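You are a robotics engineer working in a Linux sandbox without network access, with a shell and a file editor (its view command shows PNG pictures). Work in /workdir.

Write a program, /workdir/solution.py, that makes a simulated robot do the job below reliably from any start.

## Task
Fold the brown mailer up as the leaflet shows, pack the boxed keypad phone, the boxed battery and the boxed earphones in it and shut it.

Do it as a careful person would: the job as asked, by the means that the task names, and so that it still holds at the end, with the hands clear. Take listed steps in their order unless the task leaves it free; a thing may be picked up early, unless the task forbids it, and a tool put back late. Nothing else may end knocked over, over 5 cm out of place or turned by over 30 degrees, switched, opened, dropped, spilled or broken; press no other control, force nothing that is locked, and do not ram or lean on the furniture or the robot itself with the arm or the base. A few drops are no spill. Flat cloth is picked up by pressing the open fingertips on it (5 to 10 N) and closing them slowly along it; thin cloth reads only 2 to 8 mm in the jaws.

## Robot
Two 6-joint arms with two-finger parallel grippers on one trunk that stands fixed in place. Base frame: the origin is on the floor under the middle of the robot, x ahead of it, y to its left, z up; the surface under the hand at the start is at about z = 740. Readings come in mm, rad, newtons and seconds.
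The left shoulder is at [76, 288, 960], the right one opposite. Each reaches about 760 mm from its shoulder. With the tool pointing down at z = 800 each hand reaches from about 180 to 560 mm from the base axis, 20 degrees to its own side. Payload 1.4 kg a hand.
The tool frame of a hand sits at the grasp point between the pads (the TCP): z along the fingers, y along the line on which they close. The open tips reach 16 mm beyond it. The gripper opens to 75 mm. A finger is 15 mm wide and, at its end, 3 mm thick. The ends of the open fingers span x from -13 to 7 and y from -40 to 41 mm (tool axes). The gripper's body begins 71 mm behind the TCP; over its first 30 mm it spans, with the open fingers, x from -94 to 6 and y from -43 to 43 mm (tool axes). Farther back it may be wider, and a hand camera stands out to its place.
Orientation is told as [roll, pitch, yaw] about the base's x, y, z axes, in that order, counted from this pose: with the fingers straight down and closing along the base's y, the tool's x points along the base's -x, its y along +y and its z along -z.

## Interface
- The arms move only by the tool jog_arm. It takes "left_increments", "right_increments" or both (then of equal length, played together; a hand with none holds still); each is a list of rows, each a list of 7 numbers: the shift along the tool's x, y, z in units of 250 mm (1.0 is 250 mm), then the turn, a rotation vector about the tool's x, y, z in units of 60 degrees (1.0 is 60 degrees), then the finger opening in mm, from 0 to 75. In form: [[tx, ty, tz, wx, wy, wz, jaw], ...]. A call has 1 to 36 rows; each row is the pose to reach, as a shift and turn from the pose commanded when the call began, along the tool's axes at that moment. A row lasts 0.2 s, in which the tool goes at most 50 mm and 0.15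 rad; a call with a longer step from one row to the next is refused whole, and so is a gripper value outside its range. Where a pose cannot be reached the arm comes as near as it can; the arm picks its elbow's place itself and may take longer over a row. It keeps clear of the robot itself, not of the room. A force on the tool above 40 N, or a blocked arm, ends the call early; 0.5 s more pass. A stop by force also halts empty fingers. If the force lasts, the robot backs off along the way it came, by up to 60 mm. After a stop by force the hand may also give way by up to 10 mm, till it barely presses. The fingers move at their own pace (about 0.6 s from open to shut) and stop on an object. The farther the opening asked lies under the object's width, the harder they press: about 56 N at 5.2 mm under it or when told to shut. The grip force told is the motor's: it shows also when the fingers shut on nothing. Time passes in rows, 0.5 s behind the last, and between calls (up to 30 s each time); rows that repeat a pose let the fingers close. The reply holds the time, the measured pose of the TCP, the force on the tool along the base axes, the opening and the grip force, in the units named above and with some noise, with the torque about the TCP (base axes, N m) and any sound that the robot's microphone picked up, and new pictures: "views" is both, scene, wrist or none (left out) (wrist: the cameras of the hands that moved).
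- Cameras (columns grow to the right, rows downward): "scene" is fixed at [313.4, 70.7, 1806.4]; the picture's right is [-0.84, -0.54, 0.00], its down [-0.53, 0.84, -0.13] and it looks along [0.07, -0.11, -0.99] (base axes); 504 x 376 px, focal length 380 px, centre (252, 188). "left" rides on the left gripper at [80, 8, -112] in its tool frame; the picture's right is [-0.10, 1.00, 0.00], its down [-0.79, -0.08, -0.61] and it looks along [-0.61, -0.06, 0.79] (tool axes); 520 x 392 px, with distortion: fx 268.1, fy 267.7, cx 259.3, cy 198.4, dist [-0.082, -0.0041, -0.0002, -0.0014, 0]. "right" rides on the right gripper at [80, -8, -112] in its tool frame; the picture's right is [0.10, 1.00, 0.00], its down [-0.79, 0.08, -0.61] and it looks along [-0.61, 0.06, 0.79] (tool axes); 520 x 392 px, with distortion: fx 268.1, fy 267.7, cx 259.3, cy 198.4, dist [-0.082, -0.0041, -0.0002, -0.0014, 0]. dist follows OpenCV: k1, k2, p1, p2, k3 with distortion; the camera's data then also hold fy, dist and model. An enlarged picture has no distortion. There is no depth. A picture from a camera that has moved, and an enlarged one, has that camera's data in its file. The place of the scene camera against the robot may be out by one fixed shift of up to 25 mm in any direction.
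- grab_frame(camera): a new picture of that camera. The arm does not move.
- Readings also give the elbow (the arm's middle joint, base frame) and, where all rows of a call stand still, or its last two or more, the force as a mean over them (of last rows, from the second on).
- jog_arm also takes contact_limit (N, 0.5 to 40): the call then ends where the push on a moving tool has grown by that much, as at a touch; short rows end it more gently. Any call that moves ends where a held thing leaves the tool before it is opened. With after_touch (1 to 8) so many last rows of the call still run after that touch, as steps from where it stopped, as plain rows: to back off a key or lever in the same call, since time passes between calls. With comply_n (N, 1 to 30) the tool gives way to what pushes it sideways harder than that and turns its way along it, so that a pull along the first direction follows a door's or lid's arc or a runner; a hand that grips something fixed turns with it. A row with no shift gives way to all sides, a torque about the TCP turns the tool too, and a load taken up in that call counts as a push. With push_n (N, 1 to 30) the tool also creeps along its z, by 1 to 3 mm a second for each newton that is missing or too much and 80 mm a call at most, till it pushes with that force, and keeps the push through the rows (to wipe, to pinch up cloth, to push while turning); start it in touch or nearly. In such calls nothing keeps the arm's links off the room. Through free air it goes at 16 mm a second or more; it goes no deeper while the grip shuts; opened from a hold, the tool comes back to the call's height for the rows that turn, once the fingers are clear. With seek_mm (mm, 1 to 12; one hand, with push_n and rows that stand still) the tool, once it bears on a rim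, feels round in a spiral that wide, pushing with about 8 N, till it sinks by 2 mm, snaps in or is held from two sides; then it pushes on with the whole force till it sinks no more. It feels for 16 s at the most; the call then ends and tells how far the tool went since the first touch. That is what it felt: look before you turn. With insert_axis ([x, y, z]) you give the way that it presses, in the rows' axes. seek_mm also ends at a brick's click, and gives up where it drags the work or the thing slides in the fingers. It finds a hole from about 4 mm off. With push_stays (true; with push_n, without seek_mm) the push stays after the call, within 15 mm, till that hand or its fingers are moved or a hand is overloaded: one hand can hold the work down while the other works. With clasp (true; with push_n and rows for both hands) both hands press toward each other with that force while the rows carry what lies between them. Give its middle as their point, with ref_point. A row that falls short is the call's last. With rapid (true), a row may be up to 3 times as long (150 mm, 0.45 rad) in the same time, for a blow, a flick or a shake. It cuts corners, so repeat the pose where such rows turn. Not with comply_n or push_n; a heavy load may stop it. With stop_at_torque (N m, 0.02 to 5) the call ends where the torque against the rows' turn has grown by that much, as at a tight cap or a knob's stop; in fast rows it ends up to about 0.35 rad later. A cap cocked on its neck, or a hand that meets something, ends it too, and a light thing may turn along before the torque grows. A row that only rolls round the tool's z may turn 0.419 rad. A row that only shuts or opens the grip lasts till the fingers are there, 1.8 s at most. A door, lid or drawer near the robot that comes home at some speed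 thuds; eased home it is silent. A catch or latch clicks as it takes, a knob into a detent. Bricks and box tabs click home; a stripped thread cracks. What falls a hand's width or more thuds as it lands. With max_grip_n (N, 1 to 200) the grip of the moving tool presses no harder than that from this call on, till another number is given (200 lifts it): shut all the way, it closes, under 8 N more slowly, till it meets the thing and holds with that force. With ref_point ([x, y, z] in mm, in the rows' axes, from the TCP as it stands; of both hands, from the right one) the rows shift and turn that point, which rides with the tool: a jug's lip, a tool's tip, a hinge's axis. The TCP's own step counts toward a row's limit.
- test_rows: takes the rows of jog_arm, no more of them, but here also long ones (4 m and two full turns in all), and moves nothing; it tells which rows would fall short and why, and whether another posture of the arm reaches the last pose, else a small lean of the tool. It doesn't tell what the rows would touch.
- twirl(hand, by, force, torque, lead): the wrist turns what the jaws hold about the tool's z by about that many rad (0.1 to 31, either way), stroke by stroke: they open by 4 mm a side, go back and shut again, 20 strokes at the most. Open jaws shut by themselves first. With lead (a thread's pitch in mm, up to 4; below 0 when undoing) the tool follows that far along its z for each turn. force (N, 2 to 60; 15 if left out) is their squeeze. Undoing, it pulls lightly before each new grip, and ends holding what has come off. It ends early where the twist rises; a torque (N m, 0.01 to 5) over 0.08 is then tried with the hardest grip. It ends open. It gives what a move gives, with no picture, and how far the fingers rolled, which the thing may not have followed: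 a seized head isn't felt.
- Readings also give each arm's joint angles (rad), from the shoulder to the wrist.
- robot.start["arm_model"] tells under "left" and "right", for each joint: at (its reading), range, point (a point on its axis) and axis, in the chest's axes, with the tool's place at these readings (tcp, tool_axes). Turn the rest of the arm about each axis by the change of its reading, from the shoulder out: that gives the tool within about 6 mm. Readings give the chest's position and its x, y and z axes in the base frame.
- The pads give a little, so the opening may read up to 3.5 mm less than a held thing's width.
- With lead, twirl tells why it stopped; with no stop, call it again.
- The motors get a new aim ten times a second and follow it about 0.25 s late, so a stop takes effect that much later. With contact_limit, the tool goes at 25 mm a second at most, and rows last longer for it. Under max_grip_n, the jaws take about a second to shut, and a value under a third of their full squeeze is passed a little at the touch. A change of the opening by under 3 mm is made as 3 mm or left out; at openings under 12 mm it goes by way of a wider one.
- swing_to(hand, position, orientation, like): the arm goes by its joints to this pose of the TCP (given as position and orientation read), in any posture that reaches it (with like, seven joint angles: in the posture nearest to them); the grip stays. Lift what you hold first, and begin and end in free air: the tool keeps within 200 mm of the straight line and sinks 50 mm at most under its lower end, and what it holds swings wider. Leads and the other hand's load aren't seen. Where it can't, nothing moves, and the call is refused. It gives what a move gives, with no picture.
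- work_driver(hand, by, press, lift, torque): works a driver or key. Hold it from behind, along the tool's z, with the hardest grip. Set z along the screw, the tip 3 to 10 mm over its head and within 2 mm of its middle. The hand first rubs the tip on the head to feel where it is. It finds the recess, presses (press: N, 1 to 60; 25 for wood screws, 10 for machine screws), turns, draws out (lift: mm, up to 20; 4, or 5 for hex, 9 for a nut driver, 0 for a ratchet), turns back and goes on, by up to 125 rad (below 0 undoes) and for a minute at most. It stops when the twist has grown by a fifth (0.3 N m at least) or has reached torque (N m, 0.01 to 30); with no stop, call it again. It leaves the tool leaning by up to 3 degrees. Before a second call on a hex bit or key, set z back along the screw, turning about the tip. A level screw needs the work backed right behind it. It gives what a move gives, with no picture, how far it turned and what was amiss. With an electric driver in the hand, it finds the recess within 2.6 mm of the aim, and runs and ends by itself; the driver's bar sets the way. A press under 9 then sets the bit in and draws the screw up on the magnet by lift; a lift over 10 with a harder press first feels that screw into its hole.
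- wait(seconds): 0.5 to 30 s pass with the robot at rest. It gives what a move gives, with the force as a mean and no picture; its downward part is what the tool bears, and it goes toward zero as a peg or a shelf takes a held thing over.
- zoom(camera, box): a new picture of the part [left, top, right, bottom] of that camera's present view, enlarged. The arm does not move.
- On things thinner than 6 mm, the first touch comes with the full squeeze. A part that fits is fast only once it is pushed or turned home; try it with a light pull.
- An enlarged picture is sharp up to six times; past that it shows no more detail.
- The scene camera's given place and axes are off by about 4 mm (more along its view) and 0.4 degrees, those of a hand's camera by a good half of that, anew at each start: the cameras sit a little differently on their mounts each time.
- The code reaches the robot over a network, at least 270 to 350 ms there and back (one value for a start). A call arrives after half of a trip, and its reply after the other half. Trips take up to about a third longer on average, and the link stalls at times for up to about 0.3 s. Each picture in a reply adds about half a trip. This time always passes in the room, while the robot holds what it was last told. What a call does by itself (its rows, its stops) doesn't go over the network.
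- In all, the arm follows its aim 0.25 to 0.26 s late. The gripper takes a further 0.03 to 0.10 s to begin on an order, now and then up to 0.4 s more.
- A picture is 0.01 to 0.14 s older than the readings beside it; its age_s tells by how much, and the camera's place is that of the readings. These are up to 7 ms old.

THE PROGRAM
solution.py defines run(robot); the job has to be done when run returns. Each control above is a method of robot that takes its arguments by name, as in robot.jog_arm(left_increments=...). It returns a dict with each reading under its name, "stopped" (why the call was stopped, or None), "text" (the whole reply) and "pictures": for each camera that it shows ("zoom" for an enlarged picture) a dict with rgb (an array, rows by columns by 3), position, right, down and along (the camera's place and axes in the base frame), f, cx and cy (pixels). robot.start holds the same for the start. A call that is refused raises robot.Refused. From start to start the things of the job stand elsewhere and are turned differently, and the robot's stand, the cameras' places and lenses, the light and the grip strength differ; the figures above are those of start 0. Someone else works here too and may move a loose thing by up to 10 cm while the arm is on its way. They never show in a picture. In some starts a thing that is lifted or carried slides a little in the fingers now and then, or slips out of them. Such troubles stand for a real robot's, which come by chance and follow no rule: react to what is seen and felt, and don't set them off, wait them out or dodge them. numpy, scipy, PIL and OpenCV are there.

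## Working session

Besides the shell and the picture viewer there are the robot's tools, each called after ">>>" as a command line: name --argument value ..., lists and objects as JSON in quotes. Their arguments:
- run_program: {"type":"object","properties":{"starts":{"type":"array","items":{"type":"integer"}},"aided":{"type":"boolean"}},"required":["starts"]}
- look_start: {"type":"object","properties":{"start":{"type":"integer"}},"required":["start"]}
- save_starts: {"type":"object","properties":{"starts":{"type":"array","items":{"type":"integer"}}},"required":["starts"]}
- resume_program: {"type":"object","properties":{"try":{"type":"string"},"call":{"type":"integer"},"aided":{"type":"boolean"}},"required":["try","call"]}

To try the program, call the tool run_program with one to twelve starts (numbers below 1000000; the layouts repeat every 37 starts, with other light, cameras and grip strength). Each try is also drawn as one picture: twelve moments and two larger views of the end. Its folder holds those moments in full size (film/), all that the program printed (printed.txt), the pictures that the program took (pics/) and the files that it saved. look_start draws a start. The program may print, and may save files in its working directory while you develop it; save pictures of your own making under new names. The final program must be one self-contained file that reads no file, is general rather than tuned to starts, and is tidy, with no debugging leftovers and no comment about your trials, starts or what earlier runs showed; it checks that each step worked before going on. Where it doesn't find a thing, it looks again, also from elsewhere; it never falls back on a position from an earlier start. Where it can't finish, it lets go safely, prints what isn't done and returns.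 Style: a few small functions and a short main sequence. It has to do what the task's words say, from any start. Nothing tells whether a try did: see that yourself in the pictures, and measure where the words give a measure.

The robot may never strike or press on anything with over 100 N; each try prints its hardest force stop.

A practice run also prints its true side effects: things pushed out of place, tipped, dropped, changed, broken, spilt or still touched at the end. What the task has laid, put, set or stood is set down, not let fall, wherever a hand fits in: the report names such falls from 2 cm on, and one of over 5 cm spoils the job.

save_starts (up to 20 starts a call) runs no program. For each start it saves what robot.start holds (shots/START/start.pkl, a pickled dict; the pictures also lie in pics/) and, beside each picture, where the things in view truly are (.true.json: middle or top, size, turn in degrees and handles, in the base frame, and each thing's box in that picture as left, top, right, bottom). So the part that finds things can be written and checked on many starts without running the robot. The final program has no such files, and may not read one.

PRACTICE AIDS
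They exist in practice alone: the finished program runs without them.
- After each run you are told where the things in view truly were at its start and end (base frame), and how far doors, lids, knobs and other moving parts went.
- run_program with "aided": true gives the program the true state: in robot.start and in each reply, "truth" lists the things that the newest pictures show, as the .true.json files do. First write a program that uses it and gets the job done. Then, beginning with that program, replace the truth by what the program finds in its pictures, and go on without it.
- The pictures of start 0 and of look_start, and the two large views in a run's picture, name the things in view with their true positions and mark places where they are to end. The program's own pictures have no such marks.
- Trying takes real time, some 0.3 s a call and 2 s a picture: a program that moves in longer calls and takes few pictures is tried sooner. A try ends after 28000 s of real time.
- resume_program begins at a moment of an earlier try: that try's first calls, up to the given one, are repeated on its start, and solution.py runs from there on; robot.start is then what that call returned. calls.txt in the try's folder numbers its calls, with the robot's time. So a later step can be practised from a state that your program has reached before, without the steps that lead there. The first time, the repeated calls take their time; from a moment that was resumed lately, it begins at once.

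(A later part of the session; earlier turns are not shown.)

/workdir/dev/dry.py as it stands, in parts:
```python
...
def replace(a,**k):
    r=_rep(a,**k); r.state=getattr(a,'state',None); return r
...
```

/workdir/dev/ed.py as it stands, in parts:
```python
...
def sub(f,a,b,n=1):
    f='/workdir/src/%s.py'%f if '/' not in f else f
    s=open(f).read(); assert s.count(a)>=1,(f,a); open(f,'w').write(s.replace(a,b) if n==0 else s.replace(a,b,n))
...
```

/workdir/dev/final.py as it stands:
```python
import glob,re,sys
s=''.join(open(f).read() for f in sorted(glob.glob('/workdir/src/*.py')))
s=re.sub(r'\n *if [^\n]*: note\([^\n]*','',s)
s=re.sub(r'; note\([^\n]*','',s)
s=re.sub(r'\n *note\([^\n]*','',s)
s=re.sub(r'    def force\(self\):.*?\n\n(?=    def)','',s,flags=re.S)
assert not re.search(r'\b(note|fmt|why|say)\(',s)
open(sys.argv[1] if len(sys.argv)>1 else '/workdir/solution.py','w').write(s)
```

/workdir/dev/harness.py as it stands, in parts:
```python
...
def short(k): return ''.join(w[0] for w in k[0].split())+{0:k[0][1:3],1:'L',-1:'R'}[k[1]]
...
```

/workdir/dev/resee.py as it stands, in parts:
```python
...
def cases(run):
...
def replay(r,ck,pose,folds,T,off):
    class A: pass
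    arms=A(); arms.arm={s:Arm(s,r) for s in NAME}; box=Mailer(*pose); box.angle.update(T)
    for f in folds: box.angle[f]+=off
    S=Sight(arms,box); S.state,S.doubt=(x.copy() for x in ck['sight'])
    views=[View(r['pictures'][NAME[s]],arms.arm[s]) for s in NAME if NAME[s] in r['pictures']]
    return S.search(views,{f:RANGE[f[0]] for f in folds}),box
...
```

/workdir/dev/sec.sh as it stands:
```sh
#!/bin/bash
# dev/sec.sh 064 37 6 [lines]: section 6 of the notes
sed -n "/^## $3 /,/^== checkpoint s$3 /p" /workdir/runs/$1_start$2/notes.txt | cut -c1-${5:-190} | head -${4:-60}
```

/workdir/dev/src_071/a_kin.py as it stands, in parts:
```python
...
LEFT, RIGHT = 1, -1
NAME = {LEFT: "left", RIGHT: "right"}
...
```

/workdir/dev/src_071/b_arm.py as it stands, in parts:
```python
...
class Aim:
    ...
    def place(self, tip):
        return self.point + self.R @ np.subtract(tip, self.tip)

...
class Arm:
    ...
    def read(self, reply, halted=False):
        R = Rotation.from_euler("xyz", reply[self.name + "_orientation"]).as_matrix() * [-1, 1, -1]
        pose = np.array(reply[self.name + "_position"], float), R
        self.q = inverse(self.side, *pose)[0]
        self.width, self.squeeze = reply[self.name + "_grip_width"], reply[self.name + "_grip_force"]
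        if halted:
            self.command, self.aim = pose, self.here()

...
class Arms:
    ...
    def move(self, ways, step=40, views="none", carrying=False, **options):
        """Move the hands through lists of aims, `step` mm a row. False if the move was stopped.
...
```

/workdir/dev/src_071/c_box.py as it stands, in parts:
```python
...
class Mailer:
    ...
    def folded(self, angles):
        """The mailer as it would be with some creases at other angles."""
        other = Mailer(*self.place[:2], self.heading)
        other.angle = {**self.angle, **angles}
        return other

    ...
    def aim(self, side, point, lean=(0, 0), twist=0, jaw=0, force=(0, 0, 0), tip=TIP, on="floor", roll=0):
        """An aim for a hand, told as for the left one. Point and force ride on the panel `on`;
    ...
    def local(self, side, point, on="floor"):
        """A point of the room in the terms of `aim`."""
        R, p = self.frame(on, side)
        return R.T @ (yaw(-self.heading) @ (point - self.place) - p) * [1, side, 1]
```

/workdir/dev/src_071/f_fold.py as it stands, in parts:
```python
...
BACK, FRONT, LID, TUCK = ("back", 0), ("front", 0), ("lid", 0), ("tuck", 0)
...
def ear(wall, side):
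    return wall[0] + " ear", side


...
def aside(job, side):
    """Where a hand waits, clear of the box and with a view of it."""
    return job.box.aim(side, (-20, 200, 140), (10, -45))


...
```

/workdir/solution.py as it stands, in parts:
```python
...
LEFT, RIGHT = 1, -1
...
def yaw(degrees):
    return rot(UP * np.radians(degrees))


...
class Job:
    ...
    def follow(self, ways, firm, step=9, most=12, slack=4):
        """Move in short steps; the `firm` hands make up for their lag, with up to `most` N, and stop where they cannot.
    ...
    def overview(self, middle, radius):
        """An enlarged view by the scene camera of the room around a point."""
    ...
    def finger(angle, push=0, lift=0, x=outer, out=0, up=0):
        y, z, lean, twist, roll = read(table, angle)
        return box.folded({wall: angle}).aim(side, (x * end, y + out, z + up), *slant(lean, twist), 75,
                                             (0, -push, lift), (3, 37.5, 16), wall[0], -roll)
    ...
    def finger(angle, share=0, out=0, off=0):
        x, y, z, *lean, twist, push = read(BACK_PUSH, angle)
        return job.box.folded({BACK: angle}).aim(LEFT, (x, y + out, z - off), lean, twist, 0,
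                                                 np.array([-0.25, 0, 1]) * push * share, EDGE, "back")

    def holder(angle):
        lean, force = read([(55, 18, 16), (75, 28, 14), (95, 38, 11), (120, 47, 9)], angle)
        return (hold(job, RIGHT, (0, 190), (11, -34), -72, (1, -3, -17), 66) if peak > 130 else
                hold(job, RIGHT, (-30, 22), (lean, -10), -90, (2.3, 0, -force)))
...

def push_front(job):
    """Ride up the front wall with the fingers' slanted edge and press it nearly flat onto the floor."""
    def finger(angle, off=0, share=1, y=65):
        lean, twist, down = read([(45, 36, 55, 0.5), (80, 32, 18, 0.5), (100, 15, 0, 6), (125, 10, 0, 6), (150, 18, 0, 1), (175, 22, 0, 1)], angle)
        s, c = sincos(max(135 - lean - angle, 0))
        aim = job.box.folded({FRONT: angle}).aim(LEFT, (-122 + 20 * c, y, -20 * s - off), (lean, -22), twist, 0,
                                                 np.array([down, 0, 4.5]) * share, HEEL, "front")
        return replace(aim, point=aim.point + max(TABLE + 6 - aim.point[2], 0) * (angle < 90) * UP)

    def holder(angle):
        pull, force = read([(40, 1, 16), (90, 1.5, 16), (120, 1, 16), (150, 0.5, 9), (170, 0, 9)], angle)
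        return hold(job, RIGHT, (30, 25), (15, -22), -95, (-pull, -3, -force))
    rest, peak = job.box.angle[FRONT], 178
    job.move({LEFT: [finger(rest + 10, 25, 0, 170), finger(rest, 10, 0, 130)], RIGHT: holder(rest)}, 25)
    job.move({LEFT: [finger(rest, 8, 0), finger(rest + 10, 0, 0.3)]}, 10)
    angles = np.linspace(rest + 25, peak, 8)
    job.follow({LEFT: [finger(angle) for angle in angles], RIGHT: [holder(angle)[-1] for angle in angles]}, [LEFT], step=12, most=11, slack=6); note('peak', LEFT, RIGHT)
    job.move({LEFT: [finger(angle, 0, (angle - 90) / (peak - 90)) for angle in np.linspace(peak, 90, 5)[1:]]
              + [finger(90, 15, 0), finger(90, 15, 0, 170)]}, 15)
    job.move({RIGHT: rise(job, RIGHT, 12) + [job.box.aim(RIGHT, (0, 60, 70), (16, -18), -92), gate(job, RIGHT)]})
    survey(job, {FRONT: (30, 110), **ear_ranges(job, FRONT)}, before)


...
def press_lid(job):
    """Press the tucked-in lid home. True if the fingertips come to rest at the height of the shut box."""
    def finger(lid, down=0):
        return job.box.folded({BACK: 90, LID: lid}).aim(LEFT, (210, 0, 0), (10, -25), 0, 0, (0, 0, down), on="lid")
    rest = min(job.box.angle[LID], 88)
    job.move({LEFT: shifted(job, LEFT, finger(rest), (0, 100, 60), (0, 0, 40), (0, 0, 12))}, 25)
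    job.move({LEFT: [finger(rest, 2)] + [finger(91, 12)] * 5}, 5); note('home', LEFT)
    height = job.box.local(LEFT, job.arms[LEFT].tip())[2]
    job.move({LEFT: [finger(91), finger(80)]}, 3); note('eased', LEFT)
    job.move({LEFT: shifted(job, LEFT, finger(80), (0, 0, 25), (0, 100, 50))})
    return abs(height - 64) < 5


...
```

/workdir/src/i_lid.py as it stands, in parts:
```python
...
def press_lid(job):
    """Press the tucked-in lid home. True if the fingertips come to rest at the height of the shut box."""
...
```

```bash
cd /workdir; nproc; free -g | head -2; cat dev/resee.py; echo ------; cat /tmp/rs.py; echo -----; cat dry; ls dev; ls runs | tail -15
```

```text
2
               total        used        free      shared  buff/cache   available
Mem:               3           0           3           0           0           3
# python dev/resee.py RUN starts... : replay the surveys offline; prior = truth + offset
import sys,glob,pickle,re; sys.path.insert(0,'/workdir/dev')
from dry import *
import dry as D
src=open('/workdir/dev/harness.py').read(); exec(src[src.index('TN={'):src.index("G={'seen'")])
KEY={short(k):k for k in FOLDS}
RANGE={'front':(0,105),'back':(15,110),'lid':(-10,92),'tuck':(0,110),'front ear':(-50,100),'back ear':(-50,100),'outer':(0,92),'rim':(0,60),'inner':(0,70),'wing':(0,100)}
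def cases(run):
    L={r['n']:r for r in pickle.load(open(run+'/log.pkl','rb'))}; cur={}; st={}
    for n in sorted(L): cur.update(true_angles(L[n])); st[n]=dict(cur)
    cks=[pickle.load(open(f,'rb')) for f in glob.glob(run+'/ck_*.pkl')]; pose=None
    for l in open(run+'/notes.txt'):
        m=re.match(r'(\d+)  see (\d+) \(([^)]*)\) (\S+) (/\([^)]*\) \S+)? ?(.*)',l)
        if not m: continue
        n=int(m[1]); r=pickle.load(open(run+'/p%04d.pkl'%n,'rb')); new=[*map(float,m[3].split()),float(m[4])]
        folds=[KEY[w.split('=')[0]] for w in m[6].split()]
        if 'zoom' not in r['pictures'] and int(m[2])>40 and folds: yield n,r,min(cks,key=lambda d:abs(d['n']-n)),pose or new,new,folds,st[n]
        pose=new
def replay(r,ck,pose,folds,T,off):
    class A: pass
    arms=A(); arms.arm={s:Arm(s,r) for s in NAME}; box=Mailer(*pose); box.angle.update(T)
    for f in folds: box.angle[f]+=off
    S=Sight(arms,box); S.state,S.doubt=(x.copy() for x in ck['sight'])
    views=[View(r['pictures'][NAME[s]],arms.arm[s]) for s in NAME if NAME[s] in r['pictures']]
    return S.search(views,{f:RANGE[f[0]] for f in folds}),box
if __name__=='__main__':
    if os.environ.get('PATCH'): exec(open(os.environ['PATCH']).read(),vars(D))
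    for s in sys.argv[2:]:
        out=[]
        for n,r,ck,pose,new,folds,T in cases('/workdir/runs/%s_start%s'%(sys.argv[1],s)):
            seen,box=replay(r,ck,pose,folds,T,float(os.environ.get('O',0)))
            bad=['%s%.0f/%.0f'%(short(f),box.angle[f],T.get(f,0)) for f in folds if abs(box.angle[f]-T.get(f,0))>6]
            d=np.linalg.norm(box.place[:2]-new[:2])
            out.append('%d:%s'%(n,','.join(bad+['p%.0f'%d]*int(d>3)) or 'ok'))
        print(s,' '.join(out),flush=True)
------
# prior = what the program believed (last 'see' value or after-stroke), approximated: truth -> previous survey's truth
import sys; sys.path.insert(0,'/workdir/dev')
a=sys.argv[1:]; sys.argv=sys.argv[:1]
from resee import *
out=[]; prev={}
for n,r,ck,pose,new,folds,T in cases('/workdir/runs/%s_start%s'%(a[0],a[1])):
    B=dict(T)
    if len(a)>2:
        for f in folds: B[f]=prev.get(f,0)
    prev.update({f:T.get(f,0) for f in folds})
    seen,box=replay(r,ck,pose,folds,B,0)
    bad=['%s%.0f/%.0f'%(short(f),box.angle[f],T.get(f,0)) for f in folds if abs(box.angle[f]-T.get(f,0))>6]
    d=np.linalg.norm(box.place[:2]-new[:2])
    out.append('%d:%s'%(n,','.join(bad+['p%.0f'%d]*int(d>3)) or 'ok%d'%seen))
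print(a,' '.join(out),flush=True)
-----
#!/usr/bin/env python
import sys; sys.path.insert(0,'/workdir/dev')
from dry import *
checkpoint=lambda n:None
true_angles=lambda r:{}
import builtins,dry as _d; _d.checkpoint=checkpoint
exec(compile(open('/workdir/dev/%s.py'%sys.argv[1]).read(),'x','exec'))
o=dict(a.split('=') for a in sys.argv[2:])
box=Mailer(*eval(o.get('at','440,18,-3.9')))
box.angle.update(globals().get('ASSUME',{}))
arms=DryArms(box)
PEAK={}; CAMS=[]
def EXPECT(s,f,r):
    if s.box.angle[f]>75: return s.box.angle[f]
    pk=max([a[2][f] for a in s.arms.all]); return max(np.interp(pk,[0,8,14,37,64,125,160,172],[0,0,3,14,26,66,86,92]),0) if pk>s.box.angle[f] else s.box.angle[f]
class DrySight:
    def __getattr__(s,k): return lambda *a,**k:300
class DryJob(Job):
    def __init__(s): s.arms=arms; s.box=box; s.sight=DrySight(); s.scene=None
    def look(s,ways): s.move(ways); return 500
    def move(s,ways,step=40,**k): s.arms.move(ways,step)
    def follow(s,ways,*a,**k): s.arms.move(ways,9); return True
    def measure(s,ways,folds): s.move(ways); s.box.angle.update({f:EXPECT(s,f,r) for f,r in folds.items()}); s.arms.state=dict(s.box.angle); CAMS.extend(camview(s.box,k,w[-1]) for k,w in ways.items() if 'cam' in o)
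    def overview(s,*a): return None
    def views(s,ways): s.move(ways); CAMS.extend(camview(s.box,k,w[-1]) for k,w in list(ways.items())[:1] if 'cam' in o); return [None]
job=DryJob()
def fake_goods(job,k):
    import pickle,json
    job.find_table(View(pickle.load(open(f'/workdir/shots/{k}/start.pkl','rb'))['pictures']['scene'])); job.goods=goods()
    T={t['name'].split()[-1]:t for t in json.load(open(f'/workdir/shots/{k}/pics/000_scene.true.json'))['things']}
    for g in job.goods: g.place=np.r_[T[g.name]['centre'][:2],TABLE]; g.heading=T[g.name]['yaw']; g.misfit=0
    def seen(job,g,v,h=0):
        job.arms[1].width=job.arms[-1].width=g.size[1]-2
        if h: g.place=job.box.place.copy()
        return True
    _d.seen_in=seen
    return T
if 'PRE' in globals(): PRE(job)
globals()[o.get('f','main')](job)
for k,rec,_ in arms.out:
    if rec: print(k,*[t for v,t in rec.values()])
print('rows',arms.rowcount,'aims',len(arms.all))
if 'show' in o: arms.show(eval(o['show']+','),**({'views':eval(o['views'])} if 'views' in o else {}),scale=float(o.get('scale',.8)))
if 'cam' in o: mont(CAMS,'/workdir/dev/a.png',4)
a.png
aims.pkl
an1.py
an2.py
an3.py
an4.py
an5.py
armfit.py
armfit2.py
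b.png
c.png
c1.py
c2.py
cache
cal.py
cal2.py
cal26.pkl
clear.py
dj.py
dry.py
e1.py
e10.py
e2.py
e3.py
e4.py
e5.py
e6.py
e6b.py
e7.py
e8.py
e9.py
ed.py
f_fold_old.py
final.py
fit0.py
foot.py
full.py
gd.py
geo.py
harness.py
hist.py
jumps.py
kin.py
last_x3.py
leaf.py
leaf2.py
lg.py
lib0.py
lib1.py
lib2.py
lock.py
maps.py
mont.py
o1.py
p1.py
p10.py
p11.py
p12.py
p2.py
p3.py
p4.py
p5.py
p6.py
p7.py
p8.py
p9.py
place.py
place2.py
plan.py
pp.py
q1.py
q2.py
q3.py
q4.py
q5.py
rect.py
replay.py
resee.py
runner.py
sc0.png
sc1.png
sc2.png
sec.sh
side.py
solution_066.py
solution_068.py
solution_069.py
solution_070.py
solution_071.py
src_063
src_064
src_065
src_066
src_068
src_069
src_070
src_071
t_kin.py
tops.py
tops2.py
tr.py
v1.py
v2.py
v3.py
v4.py
v5.py
v6.py
v7.py
v8.py
views.pkl
vw.py
x1.py
x10.py
x11.py
x12.py
x13.py
x14.py
x15.py
x16.py
x17.py
x18.py
x19.py
x2.py
x20.py
x21.py
x22.py
x23.py
x24.py
x3.py
x30.py
x31.py
x32.py
x33.py
x34.py
x4.py
x5.py
x6.py
x7.py
x8.py
x9.py
zone.npy
zone.png
070_start87
070_start89
070_start90
071_start102
071_start200
071_start201
071_start202
071_start203
071_start204
071_start205
071_start206
071_start207
071_start208
071_start210
071_start90
```

```bash
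cd /workdir; cat > /tmp/rs2.py <<'E'
import sys,os; sys.path.insert(0,'/workdir/dev')
a=sys.argv[1:]; sys.argv=sys.argv[:1]
import resee
from resee import *
if a[0]=='old':
    exec(open('/workdir/dev/src_071/d_see.py').read(),vars(D)); 
    for k in ('View','Sight'): setattr(resee,k,getattr(D,k))
for s in a[2:]:
  out=[]; prev={}
  for n,r,ck,pose,new,folds,T in cases('/workdir/runs/%s_start%s'%(a[1],s)):
    B=dict(T)
    for f in folds:
        if f[0] in('outer','rim','inner'): B[f]=prev.get(f,0)
    prev.update({f:T.get(f,0) for f in folds})
    seen,box=replay(r,ck,pose,folds,B,0)
    bad=['%s%.0f/%.0f'%(short(f),box.angle[f],T.get(f,0)) for f in folds if abs(box.angle[f]-T.get(f,0))>6]
    d=np.linalg.norm(box.place[:2]-new[:2])
    out.append('%d:%s'%(n,','.join(bad+['p%.0f'%d]*int(d>3)) or 'ok%d'%seen))
  print(a[0],s,' '.join(out),flush=True)
E
export OMP_NUM_THREADS=1 OPENBLAS_NUM_THREADS=1
(timeout 400 python /tmp/rs2.py old 071 200 203 207 90 > /tmp/old.txt 2>&1 &) ; timeout 400 python /tmp/rs2.py new 071 200 203 207 90 > /tmp/new.txt 2>&1; sleep 3; cat /tmp/old.txt /tmp/new.txt
```

```text
old 200 86:ok495 89:ok479 96:ok188 103:ok184 124:ok118 127:ok422 148:ok132 180:bac89/152 183:ok355 186:ok270 193:ok204 217:ok185 220:ok463 274:ok559 276:ok537 281:ok244 334:ok527 335:ok528 339:ok231 389:ok551 390:ok542 394:ok247 411:ok223 457:p4 461:ok493 465:ok237 479:oR1/16 484:ok221 528:ok415 571:ok421 576:ok155 578:ok408 628:ok453 629:ok437 633:ok185 652:ok448 653:ok456 657:ok176 678:ok474 679:ok520 684:p4 686:ok505 726:ok415
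old 203 41:ok504 44:ok502 51:ok203 66:ok148 69:ok454 87:ok142 117:bac87/150 120:ok220 123:ok270 130:ok190 155:ok204 158:ok482 210:ok562 236:ok552 238:ok546 243:ok257 291:feL76/83 292:ok531 296:ok228 348:ok538 349:ok543 353:ok263 369:ok275 410:ok470 414:ok508 418:ok264 431:ok198 478:ok448 521:ok504 564:ok481 565:ok479 569:ok182 587:ok498 588:ok480 592:ok196 612:ok535 613:ok504 655:ok429
old 207 75:ok496 78:ok504 85:ok197 101:ok101 104:ok402 122:ok145 152:bac27/131,beL94/-18,beR-50/-18 170:ok149 173:ok500 176:ok356 183:ok192 220:ok195 223:ok469 273:ok546 275:ok545 280:ok247 336:feL82/89 337:ok544 341:ok218 402:ok539 403:ok540 407:ok266 423:ok269 473:ok488 477:ok466 482:ok252 495:ok193 541:ok434 592:ok428 638:ok424 639:ok426 643:ok195 661:ok476 662:ok435 666:ok181 683:ok462 684:ok481 724:ok400
old 90 54:ok496 61:ok191 81:ok103 84:ok411 102:ok150 134:bac24/151,beL100/-19,beR-47/-19 153:beR-26/-19 156:ok483 159:ok353 166:ok198 190:ok202 193:ok487 242:ok566 244:ok541 249:ok253 303:ok537 304:ok538 308:ok237 359:ok547 360:ok545 364:ok263 379:ok276 429:ok443 433:ok516 437:ok271 451:ok206 492:ok430 535:ok453 583:ok424 584:ok416 588:ok159 607:ok460 608:ok424 612:ok201 634:ok464 635:ok481 670:ok432
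new 200 86:ok495 89:ok481 96:ok188 103:ok185 124:ok124 127:ok425 148:bac49/56 180:bac89/152 183:ok353 186:ok264 193:ok217 217:ok187 220:ok467 274:ok561 276:ok537 281:ok248 334:ok532 335:ok530 339:ok231 389:ok552 390:ok544 394:ok248 411:ok224 457:p4 461:ok499 465:ok257 479:oR1/16 484:ok226 528:ok417 571:ok417 576:ok154 578:ok415 628:ok450 629:ok433 633:ok187 652:ok439 653:ok450 657:ok185 678:ok473 679:ok512 684:ok132 686:ok498 726:ok397
new 203 41:ok504 44:ok503 51:ok204 66:ok153 69:ok454 87:ok142 117:bac87/150 120:ok276 123:ok266 130:ok193 155:ok210 158:ok482 210:ok562 236:ok552 238:ok546 243:ok259 291:feL76/83 292:ok531 296:ok228 348:ok540 349:ok545 353:ok265 369:ok274 410:ok491 414:ok508 418:ok261 431:ok198 478:ok448 521:ok492 564:ok475 565:ok470 569:ok209 587:ok485 588:ok473 592:ok196 612:ok520 613:ok498 655:ok409
new 207 75:ok496 78:ok504 85:ok197 101:ok106 104:ok403 122:ok146 152:bac27/131,beL94/-18,beR-44/-18 170:ok149 173:ok503 176:ok342 183:ok201 220:ok198 223:ok471 273:ok546 275:ok545 280:ok247 336:feL82/89 337:ok542 341:ok217 402:ok538 403:ok542 407:ok269 423:ok271 473:ok490 477:ok472 482:ok254 495:ok194 541:ok442 592:ok421 638:ok417 639:ok419 643:ok196 661:ok467 662:ok427 666:ok188 683:ok456 684:ok473 724:ok382
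new 90 54:ok496 61:ok191 81:ok107 84:ok413 102:ok152 134:bac24/151,beL100/-19,beR-44/-19 153:beR-26/-19 156:ok486 159:ok350 166:ok202 190:ok206 193:ok487 242:ok568 244:ok540 249:ok252 303:ok538 304:ok539 308:ok237 359:ok545 360:ok546 364:ok263 379:ok276 429:p4 433:ok523 437:ok268 451:ok204 492:ok430 535:ok444 583:ok416 584:ok414 588:ok159 607:ok444 608:ok417 612:ok206 634:ok453 635:ok485 670:ok413
```

```bash
cd /workdir; cat dev/x23.py; cat dev/full.py; cat dev/runner.py; sed -n 1,200p dev/harness.py | cut -c1-220
```

```text
def main(job):
    b=job.box; fake_goods(job,int(o.get('k',0))); print(*[(fmt(g.place[:2]),g.heading) for g in (job.flat,job.far,job.near)])
    if 'tab' in o: _d.TAB.append(job.table); print('table',job.table.heading,job.table.middle)
    def at(g): b.place=g.place+np.r_[OFF[:2],0]; b.heading=g.heading+OFF[2]
    P=int(o.get('p',1))
    at(job.flat); job.move({s:[aside(job,s)] for s in NAME}); nudge(job,Mailer(*b.place[:2]+5,b.heading)); at(job.flat); job.move({s:[aside(job,s)] for s in NAME}); job.move({-P:[gate(job,-P)]})
    job.move({-P: hold(job, -P, (30, 48), (14, -22), -90, (0, -3, -17))}, 25); scrape(job,P,'back ear',83,149.5,48)
    b.angle[ear(BACK,P)]=12; pry(job,BACK,P)
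    if P<0: job.move({LEFT:[gate(job,LEFT)]}); job.move({s:[aside(job,s)] for s in NAME})
    at(job.middle); job.move({RIGHT:[gate(job,RIGHT)]}); b.angle[BACK]=26; push_back(job); b.angle[BACK]=55; push_back(job); b.angle[BACK]=85
    job.move({s:[before(job,s)] for s in NAME}); nudge(job,job.far)
    at(job.far); job.move({s:[before(job,s)] for s in NAME}); job.move({-P:[gate(job,-P)]}); b.angle[ear(FRONT,P)]=12; pry(job,FRONT,P)
    if P<0: job.move({LEFT:[gate(job,LEFT)]}); job.move({s:[aside(job,s)] for s in NAME})
    job.move({RIGHT:[gate(job,RIGHT)]}); b.angle[FRONT]=36; push_front(job); b.angle[FRONT]=90
    if 'short' in o: return
    at(job.near)
    for s in NAME:
        b.angle.update({ear(BACK,s):-14,ear(FRONT,s):-36}); hold_front(job,-s); b.angle[BACK]=80
        for wall, below, postures in EAR_STROKES: bend(job, s, ear(wall, s), (74 * END[wall], 139), postures, 1.5, 25 + 5 * END[wall])
        let_go(job,-s); job.move({s:[aside(job,s)] for s in NAME})
    for s in NAME:
        hold_front(job,-s); b.angle[BACK]=80; square_back(job,s); lift_side(job,s); job.move({s:[aside(job,s)]}); heave_side(job,s); job.move({s:[aside(job,s)]}); b.angle.update({('outer',s):24,('rim',s):5}); roll_side(job,s); lock_side(job,s); b.angle.update({('rim',s):80,('inner',s):99}); let_go(job,-s); job.move({s:[aside(job,s)] for s in NAME}); press_rim(job,s); job.move({s:[aside(job,s)] for s in NAME})
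    b.angle[TUCK]=0; job.measure=lambda w,f:job.move(w); fold_tuck(job); b.angle[TUCK]=76
    for s in NAME: fold_wing(job,s); b.angle['wing',s]=86
    at(job.near); job.move({s:[above(job,s)] for s in NAME}); tuck_in(job)
import os
OFF=eval(os.environ.get('OFF','0,0,0'))

def main(job):
    for n,(name,*step) in enumerate(STEPS):
        if FIRST<=n<=LAST:
            say('##',n,name)
            if not achieve(job,*step):
                withdraw(job); raise Failed(name)
            checkpoint('s%d'%n)
    print('DONE')
FIRST,LAST=0,99
RESUME=None
LIMIT=5400

def run(robot):
    job=begin(robot,RESUME)
    try: main(job)
    except SystemExit: print('aborted')
    except Failed as e: print('FAILED',e,G['spy'].n); say('FAILED',e)
    finally: end()


# ======== practice harness
import pickle, sys, os
np.set_printoptions(precision=2,suppress=True,linewidth=200)
def say(*a): open('notes.txt','a').write(' '.join(map(str,a))+'\n')
def fmt(v,d=0): return '('+' '.join('%.*f'%(d,x) for x in v)+')'
import time, traceback
T0=time.time()
def why(e): return str(e)+' @'+' '.join('%s:%d'%(f.name,f.lineno) for f in traceback.extract_tb(e.__traceback__)[1:]) 
class Spy:
    def __init__(s,r,n=0): s._r=r; s.n=n; s.start=r.start; s.last=r.start; s.Refused=r.Refused; s.log=[]; s.pics=[]
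    def __getattr__(s,k):
        def call(**a):
            if time.time()-T0>globals().get('LIMIT',5000): raise SystemExit
            r=s.last=getattr(s._r,k)(**a); s.n+=1
            for key in r:
                if 'reach' in key or 'sound' in key or 'heard' in key: say('  !',s.n,key[:22],str(r[key])[:110])
            if r.get('stopped'): say('  STOP',s.n,r['stopped'][:100])
            s.log.append({**{x:r[x] for x in r if x!='pictures'},'n':s.n})
            if r.get('pictures'): pickle.dump({**r,'n':s.n},open('p%04d.pkl'%s.n,'wb'))
            return r
        return call
TN={'front wall':'front','back wall':'back','lid':'lid','tuck flap':'tuck','front ear':'front ear','back ear':'back ear','outer wall':'outer','wall top':'rim','inner wall':'inner','lid wing':'wing'}
def true_angles(r):
    out={}
    for t in r.get('truth') or []:
        if 'now' in t:
            w=t['name'].split()[2:]; s={'left':1,'right':-1}.get(w[0],0); out[TN[' '.join(w[abs(s):])],s]=t['now']
    return out
def true_pose(r):
    for t in r.get('truth') or []:
        if t['name']=='brown mailer': return np.array([*t['centre'][:2],TABLE]),(t['yaw']+270)%360-180,t['tilt']
def short(k): return ''.join(w[0] for w in k[0].split())+{0:k[0][1:3],1:'L',-1:'R'}[k[1]]
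G={'seen':{}}
def note(tag,*sides,sync=False):
    if 'box' not in G: return
    r=G['spy'].last; arms,box=G['arms'],G['box']; T=true_angles(r); P=true_pose(r)
    ch=' '.join('%s=%g'%(short(k),v) for k,v in T.items() if abs(v-G['seen'].get(k,0))>.9); G['seen'].update(T)
    m='' if not P or fmt(P[0][:2])+str(P[1:])==G.get('pose') else 'M%s h%d t%d'%(fmt(P[0][:2]),P[1],P[2])
    if P: G['pose']=fmt(P[0][:2])+str(P[1:])
    say(G['spy'].n,tag,*['%s%s F%s%s'%(NAME[s][0],fmt(box.local(s,arms[s].tip())),fmt(yaw(-box.heading)@arms[s].force()*[1,s,1],1),' w%.1f g%.0f'%(arms[s].width,arms[s].squeeze) if arms[s].aim.jaw or arms[s].width>1 else
    if sync and P: box.place,box.heading=P[:2]; box.angle.update(T)
_search=Sight.search
def _s2(self,views,folds,*a):
    n=_search(self,views,folds,*a); T=true_angles(G['spy'].last); b=self.box; P=true_pose(G['spy'].last)
    say(G['spy'].n,' see',n,fmt(b.place[:2],1),'%.1f'%b.heading,'/%s %d'%(fmt(P[0][:2]),P[1]) if P else '',' '.join('%s=%.1f/%s'%(short(f),b.angle[f],T.get(f)) for f in folds)); return n
Sight.search=_s2
def checkpoint(name):
    say('   real %.0f'%(time.time()-T0))
    j=G['job']; a=j.arms; d={k:v for k,v in vars(j).items() if k not in('robot','arms','box','sight','scene','table','goods')}; d.update({k:vars(d[k]) for k in('flat','middle','far','near','roomy')}); d['_t']=vars(j.tabl
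    pickle.dump(dict(n=G['spy'].n,arms={s:dict(command=a[s].command,error=a[s].error,aim=vars(a[s].aim)) for s in NAME},box=vars(j.box),sight=(j.sight.state,j.sight.doubt),scene=j.scene.lens,rest=d),open('ck_%s.pkl'%name
def begin(robot,resume=None):
    spy=G['spy']=Spy(robot)
    if resume:
        import glob
        d=pickle.load(open(glob.glob('/workdir/runs/%s*/ck_%s.pkl'%resume)[0],'rb')); spy.n=d['n']
        j=Job.__new__(Job); j.robot=spy; j.arms=arms=Arms(spy); j.box=Mailer(0,0,0); vars(j.box).update(d['box']); j.scene=View(d['scene']); j.sight=Sight(arms,j.box); j.sight.state,j.sight.doubt=d['sight']; vars(j).upda
        j.goods=goods()
        for k in('flat','middle','far','near','roomy'):
            m=Mailer(0,0,0); vars(m).update(d['rest'][k]); setattr(j,k,m)
        if '_t' in d['rest']:
            j.table=Table.__new__(Table); vars(j.table).update(j._t)
            for g,v in zip(j.goods,j._g): g.place,g.heading=v
        else: j.table=Table(j.scene)
        for s in NAME: vars(arms[s]).update(d['arms'][s]); arms[s].aim=Aim(**d['arms'][s]['aim'])
    else: j=Job(spy)
    G.update(job=j,arms=j.arms,box=j.box); return j
def end():
    pickle.dump(G['spy'].log,open('log.pkl','wb'))
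def variant(side): return int(abs(G['spy'].start['left_position'][0])*10+(side>0))%3
```

```bash
cd /workdir; dev/sec.sh 071 207 14 40 230; echo; dev/sec.sh 071 205 14 40 230; cat runs/071_start205/calls.txt | tail -50 | cut -c1-120
```

```text
## 14 shutting the lid
684  see 445 (412.1 -13.6) 0.7 /(412 -9) 1 lid=-2.1/-1.4 tuc=77.9/74.2
688 stop r(64 21 13) F(0.7 -1.5 -0.7)  
689 stop r(63 25 -1) F(0.7 -1.5 -9.5) M(411 -8) h1 t0 
690 over l(29 -16 199) F(0.4 -0.5 0.0) w51.6 g0  
699 10 l(11 -16 160) F(-0.6 -0.0 -1.2) w38.0 g1 r(63 24 -0) F(0.6 -1.4 -9.6)  tuc=119.3 bac=90.6 lid=5.7
707 25 l(-13 -16 144) F(-2.3 0.5 -2.9) w38.8 g3 r(63 25 -0) F(0.6 -1.4 -9.6)  tuc=121.5 lid=19.9
711 40 l(-32 -16 120) F(-2.1 0.7 -2.7) w46.0 g2 r(63 24 -0) F(0.6 -1.4 -9.6) M(404 -8) h0 t0 tuc=127.8 lid=31.1 wR=85.5
713 52 l(-40 -16 102) F(-1.3 0.3 -3.6) w46.2 g3 r(63 25 -0) F(0.6 -1.4 -9.6)  tuc=128.9 lid=43.4 wR=87.9 wL=87.9
715 62 l(-46 -16 84) F(-0.7 0.0 -4.4) w46.2 g3 r(63 24 -0) F(0.6 -1.4 -9.6)  lid=55.9
  STOP 716 stopped in row 2 (left hand): the held thing left the tool; the commanded pose is now the measured o
720 74 l(-48 -16 67) F(0.0 0.8 -3.9) w43.8 g3 r(65 25 -1) F(0.1 -1.2 -9.9) M(406 -10) h1 t0 tuc=126.7 lid=71.5
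721 open l(-13 -12 77) F(-1.6 0.2 -3.2) w70.0 g1 M(394 -8) h0 t0 lid=79.9 tuc=98.1 fro=89.1
722 pressed l(-13 -12 75) F(3.7 -2.4 -14.2) w69.6 g0  lid=80.9
723 up l(-52 150 254) F(0.1 0.2 2.7) w69.8 g0  
724  see 403 (391.6 -12.3) -0.9 /(394 -8) 0 lid=83.9/None tuc=90.0/None
   real 2914
== checkpoint s14 724 t=1399

## 14 shutting the lid
625  see 496 (418.4 18.5) -0.3 /(419 19) 0 lid=-1.5/-1.3 tuc=83.9/80.5
632 stop r(63 20 11) F(2.5 -2.8 1.5)  
633 stop r(63 26 -0) F(1.5 -2.7 -10.1) M(418 19) h-1 t0 
634 over l(26 -18 193) F(0.4 0.5 1.0) w52.7 g0  
641 10 l(11 -14 160) F(-0.3 0.9 -1.0) w38.1 g1 r(63 26 -0) F(1.0 -2.3 -10.2) M(418 20) h-1 t0 tuc=118.9 bac=90.4 lid=5.8
649 25 l(-14 -16 144) F(-2.3 0.4 -2.3) w38.8 g3 r(62 26 -0) F(1.0 -2.3 -10.2)  tuc=120.5 lid=20.1
653 40 l(-30 -16 122) F(-1.8 0.9 -2.4) w46.2 g3 r(63 26 -0) F(1.0 -2.3 -10.2)  lid=33.2
655 52 l(-43 -15 100) F(-0.5 0.9 -2.6) w46.2 g2 r(63 26 -0) F(1.0 -2.3 -10.2)  tuc=117.8 lid=50.9
660 62 l(-47 -14 83) F(0.3 1.6 0.3) w45.9 g1 r(63 26 -0) F(1.0 -2.3 -10.2)  tuc=116.2 lid=62.4
663 74 l(-46 -14 68) F(2.0 -0.9 -3.7) w43.5 g2 r(63 26 -0) F(0.9 -2.1 -10.3) M(419 20) h0 t0 tuc=120.4 lid=70.9
664 open l(-12 -15 76) F(-2.1 0.6 -2.2) w67.7 g1 M(403 20) h-1 t0 lid=80.8 tuc=97.5
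665 pressed l(-14 -15 65) F(1.3 -0.6 -9.4) w70.7 g0  lid=91.2 tuc=88.4
666 up l(-51 148 257) F(-0.4 0.6 2.3) w70.7 g0  lid=85.7 tuc=93.6
667  see 578 (401.1 20.0) -1.0 /(403 20) -1 lid=87.5/None tuc=87.4/None
   real 2887
== checkpoint s14 667 t=1277
618 1195.5 s jog_arm
619 1196.7 s jog_arm
620 1197.7 s jog_arm
621 1198.9 s jog_arm
622 1202.4 s jog_arm
623 1207.3 s jog_arm
624 1211.2 s jog_arm
625 1213.9 s jog_arm
626 1218.4 s jog_arm
627 1219.6 s jog_arm
628 1220.6 s jog_arm
629 1221.6 s jog_arm
630 1222.8 s jog_arm
631 1223.8 s jog_arm
632 1224.8 s jog_arm
633 1226.9 s jog_arm
634 1231.5 s jog_arm
635 1232.7 s jog_arm
636 1233.9 s jog_arm
637 1235.0 s jog_arm
638 1236.2 s jog_arm
639 1237.4 s jog_arm
640 1238.4 s jog_arm
641 1239.6 s jog_arm
642 1241.3 s jog_arm
643 1242.3 s jog_arm
644 1243.5 s jog_arm
645 1244.6 s jog_arm
646 1245.6 s jog_arm
647 1246.8 s jog_arm
648 1247.8 s jog_arm
649 1248.8 s jog_arm
650 1250.0 s jog_arm
651 1251.3 s jog_arm
652 1252.5 s jog_arm
653 1253.5 s jog_arm
654 1254.7 s jog_arm
655 1255.9 s jog_arm
656 1257.1 s jog_arm
657 1258.2 s jog_arm
658 1259.2 s jog_arm
659 1260.2 s jog_arm
660 1261.4 s jog_arm
661 1262.6 s jog_arm
662 1263.8 s jog_arm
663 1265.1 s jog_arm
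664 1267.1 s jog_arm
665 1268.9 s jog_arm
666 1274.3 s jog_arm
667 1276.6 s jog_arm
```

```bash
cd /workdir; cat > dev/x35.py <<'E'
def main(job):
    b=job.box; fake_goods(job,int(o.get('k',0)))
    if 'tab' in o: _d.TAB.append(job.table)
    b.place=job.near.place+[-18,0,0]; b.heading=job.near.heading
    for s in NAME: b.angle.update({ear(BACK,s):88,ear(FRONT,s):88,('outer',s):90,('rim',s):80,('inner',s):99,('wing',s):88})
    b.angle.update({BACK:90,FRONT:90,LID:82,TUCK:90})
    job.move({s:[aside(job,s)] for s in NAME}); print(press_lid(job)); job.move({s:[aside(job,s)] for s in NAME})
    for lid in (82,88,90,91):
        print(lid, b.local(LEFT,b.folded({LID:lid}).aim(LEFT,(210,0,0),on='lid').point))
E
for k in 0 23; do ./dry x35 k=$k tab=1 | cut -c1-200; done; python dev/final.py /tmp/final.py; awk 'length>140{print FILENAME":"FNR": "length}' /tmp/final.py; python - <<'E'
import ast,re
s=open('/tmp/final.py').read(); t=ast.parse(s)
names=[n.name for n in ast.walk(t) if isinstance(n,(ast.FunctionDef,ast.ClassDef))]+[x.id for n in t.body if isinstance(n,ast.Assign) for tg in n.targets for x in ast.walk(tg) if isinstance(x,ast.Name)]
print([n for n in names if len(re.findall(r'\b%s\b'%n,s))<2], len(s.splitlines()))
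E
```

```text
True
82 [-27.84   0.    78.32]
88 [-28.79   0.    69.17]
90 [-28.9   0.   66.1]
91 [-28.91   0.    64.57]
main:7 l wide409@0
main:7 l wide409@0
rows 43 aims 15
True
82 [-27.84   0.    78.32]
88 [-28.79   0.    69.17]
90 [-28.9   0.   66.1]
91 [-28.91   0.    64.57]
main:7 l wide456@0
press_lid:88 l wide441@0
main:7 l wide456@0
rows 43 aims 15
/tmp/final.py:720: 142
/tmp/final.py:1064: 147
/tmp/final.py:1077: 142
/tmp/final.py:1354: 156
/tmp/final.py:1549: 141
['run', '__getitem__'] 1703
```

```bash
cd /workdir; for n in 720 1064 1077 1354 1549; do sed -n ${n}p /tmp/final.py; done; cat dev/ed.py
```

```text
                    self.move({side: [replace(aim, force=aim.force + arms[side].extra)] for side, aim in aims.items()}, step / 2, steady=True)
        lean, twist, down = read([(45, 36, 55, 0.5), (80, 32, 18, 0.5), (100, 15, 0, 6), (125, 10, 0, 6), (150, 18, 0, 1), (175, 22, 0, 1)], angle)
    job.follow({LEFT: [finger(angle) for angle in angles], RIGHT: [holder(angle)[-1] for angle in angles]}, [LEFT], step=12, most=11, slack=6)
        halves = (job.overview(job.table.middle + yaw(job.table.heading) @ [-110, 260 * side, 0], 330) for side in sorted(NAME, reverse=good.size[0] > 100))
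        aim = job.box.aim(RIGHT, (190 + out, 70 + out, 1.5), (0, -45), 90, jaw, on="lid", roll=90 - job.box.angle[BACK] - job.box.angle[LID])
import re
def sub(f,a,b,n=1):
    f='/workdir/src/%s.py'%f if '/' not in f else f
    s=open(f).read(); assert s.count(a)>=1,(f,a); open(f,'w').write(s.replace(a,b) if n==0 else s.replace(a,b,n))
def fn(f,name,new):
    f='/workdir/src/%s.py'%f if '/' not in f else f
    s=open(f).read(); m=re.search(r'^def %s\(.*?(?=^\S|\Z)'%name,s,re.S|re.M); assert m,name
    tail='\n\n\n' if m.end()<len(s) else '\n'
    open(f,'w').write(s[:m.start()]+(new.strip('\n')+tail if new else '')+s[m.end():])
A,B,C,D,J,F,G,H,I,M='a_kin b_arm c_box d_see e_job f_fold g_sides h_goods i_lid j_main'.split()
```

```bash
cd /workdir/dev; cat > /tmp/e.py <<'E'
from ed import *
sub(J,"""                    self.move({side: [replace(aim, force=aim.force + arms[side].extra)] for side, aim in aims.items()}, step / 2, steady=True)
""","""                    pushes = {side: [replace(aim, force=aim.force + arms[side].extra)] for side, aim in aims.items()}
                    self.move(pushes, step / 2, steady=True)
""")
sub(F,"""        lean, twist, down = read([(45, 36, 55, 0.5), (80, 32, 18, 0.5), (100, 15, 0, 6), (125, 10, 0, 6), (150, 18, 0, 1), (175, 22, 0, 1)], angle)
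""","""        lean, twist, down = read(FRONT_PUSH, angle)
""")
sub(F,"""def push_front(job):""","""FRONT_PUSH = [                              # wall's angle, finger's lean and twist, its push along the wall
    (45, 36, 55, 0.5), (80, 32, 18, 0.5), (100, 15, 0, 6), (125, 10, 0, 6), (150, 18, 0, 1), (175, 22, 0, 1)]


def push_front(job):""")
sub(F,"""    job.follow({LEFT: [finger(angle) for angle in angles], RIGHT: [holder(angle)[-1] for angle in angles]}, [LEFT], step=12, most=11, slack=6); note""",
"""    ways = {LEFT: [finger(angle) for angle in angles], RIGHT: [holder(angle)[-1] for angle in angles]}
    job.follow(ways, [LEFT], step=12, most=11, slack=6); note""")
sub(H,"""        halves = (job.overview(job.table.middle + yaw(job.table.heading) @ [-110, 260 * side, 0], 330) for side in sorted(NAME, reverse=good.size[0] > 100))
""","""        halves = (job.overview(job.table.middle + yaw(job.table.heading) @ [-110, 260 * side, 0], 330)
                  for side in sorted(NAME, reverse=good.size[0] > 100))
""")
sub(I,"""        aim = job.box.aim(RIGHT, (190 + out, 70 + out, 1.5), (0, -45), 90, jaw, on="lid", roll=90 - job.box.angle[BACK] - job.box.angle[LID])
""","""        roll = 90 - job.box.angle[BACK] - job.box.angle[LID]
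        aim = job.box.aim(RIGHT, (190 + out, 70 + out, 1.5), (0, -45), 90, jaw, on="lid", roll=roll)
""")
sub(I,"return abs(height - 64) < 5","return 54 < height < 69.5")
E
PYTHONPATH=. python /tmp/e.py; cd ..; python dev/final.py; python -m py_compile solution.py; awk 'length>140{print FILENAME":"FNR": "length}' solution.py; grep -n "print(" solution.py; python - <<'E'
# undefined-name check
import ast,builtins,symtable
s=open('/workdir/solution.py').read(); ns={}; exec(compile(s,'s','exec'),ns)
def walk(t):
    for sym in t.get_symbols():
        if sym.is_global() and sym.is_referenced() and sym.get_name() not in ns and not hasattr(builtins,sym.get_name()): print('UNDEF',t.get_name(),sym.get_name())
    for c in t.get_children(): walk(c)
walk(symtable.symtable(s,'s','exec')); print('ok')
E
cp solution.py dev/solution_072.py; cp -r src dev/src_072
```

```text
1445:def footprint(good, place, heading):
1450:    return map_coordinates(busy, ((footprint(good, place, heading) - GRID[0, 0])[:, :2] / 4).T, order=1).min()
1464:               if job.table.inside(footprint(good, place, turn)).min() > 22]
1681:            print("Trouble:", trouble)
1709:            print("Not done:", ", ".join(name for name, *_ in STEPS[number:]))
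1711:    print("The mailer is packed and shut.")
UNDEF top name
UNDEF top half
UNDEF top x
UNDEF top y
UNDEF top points
UNDEF top side
UNDEF top fold
ok
```

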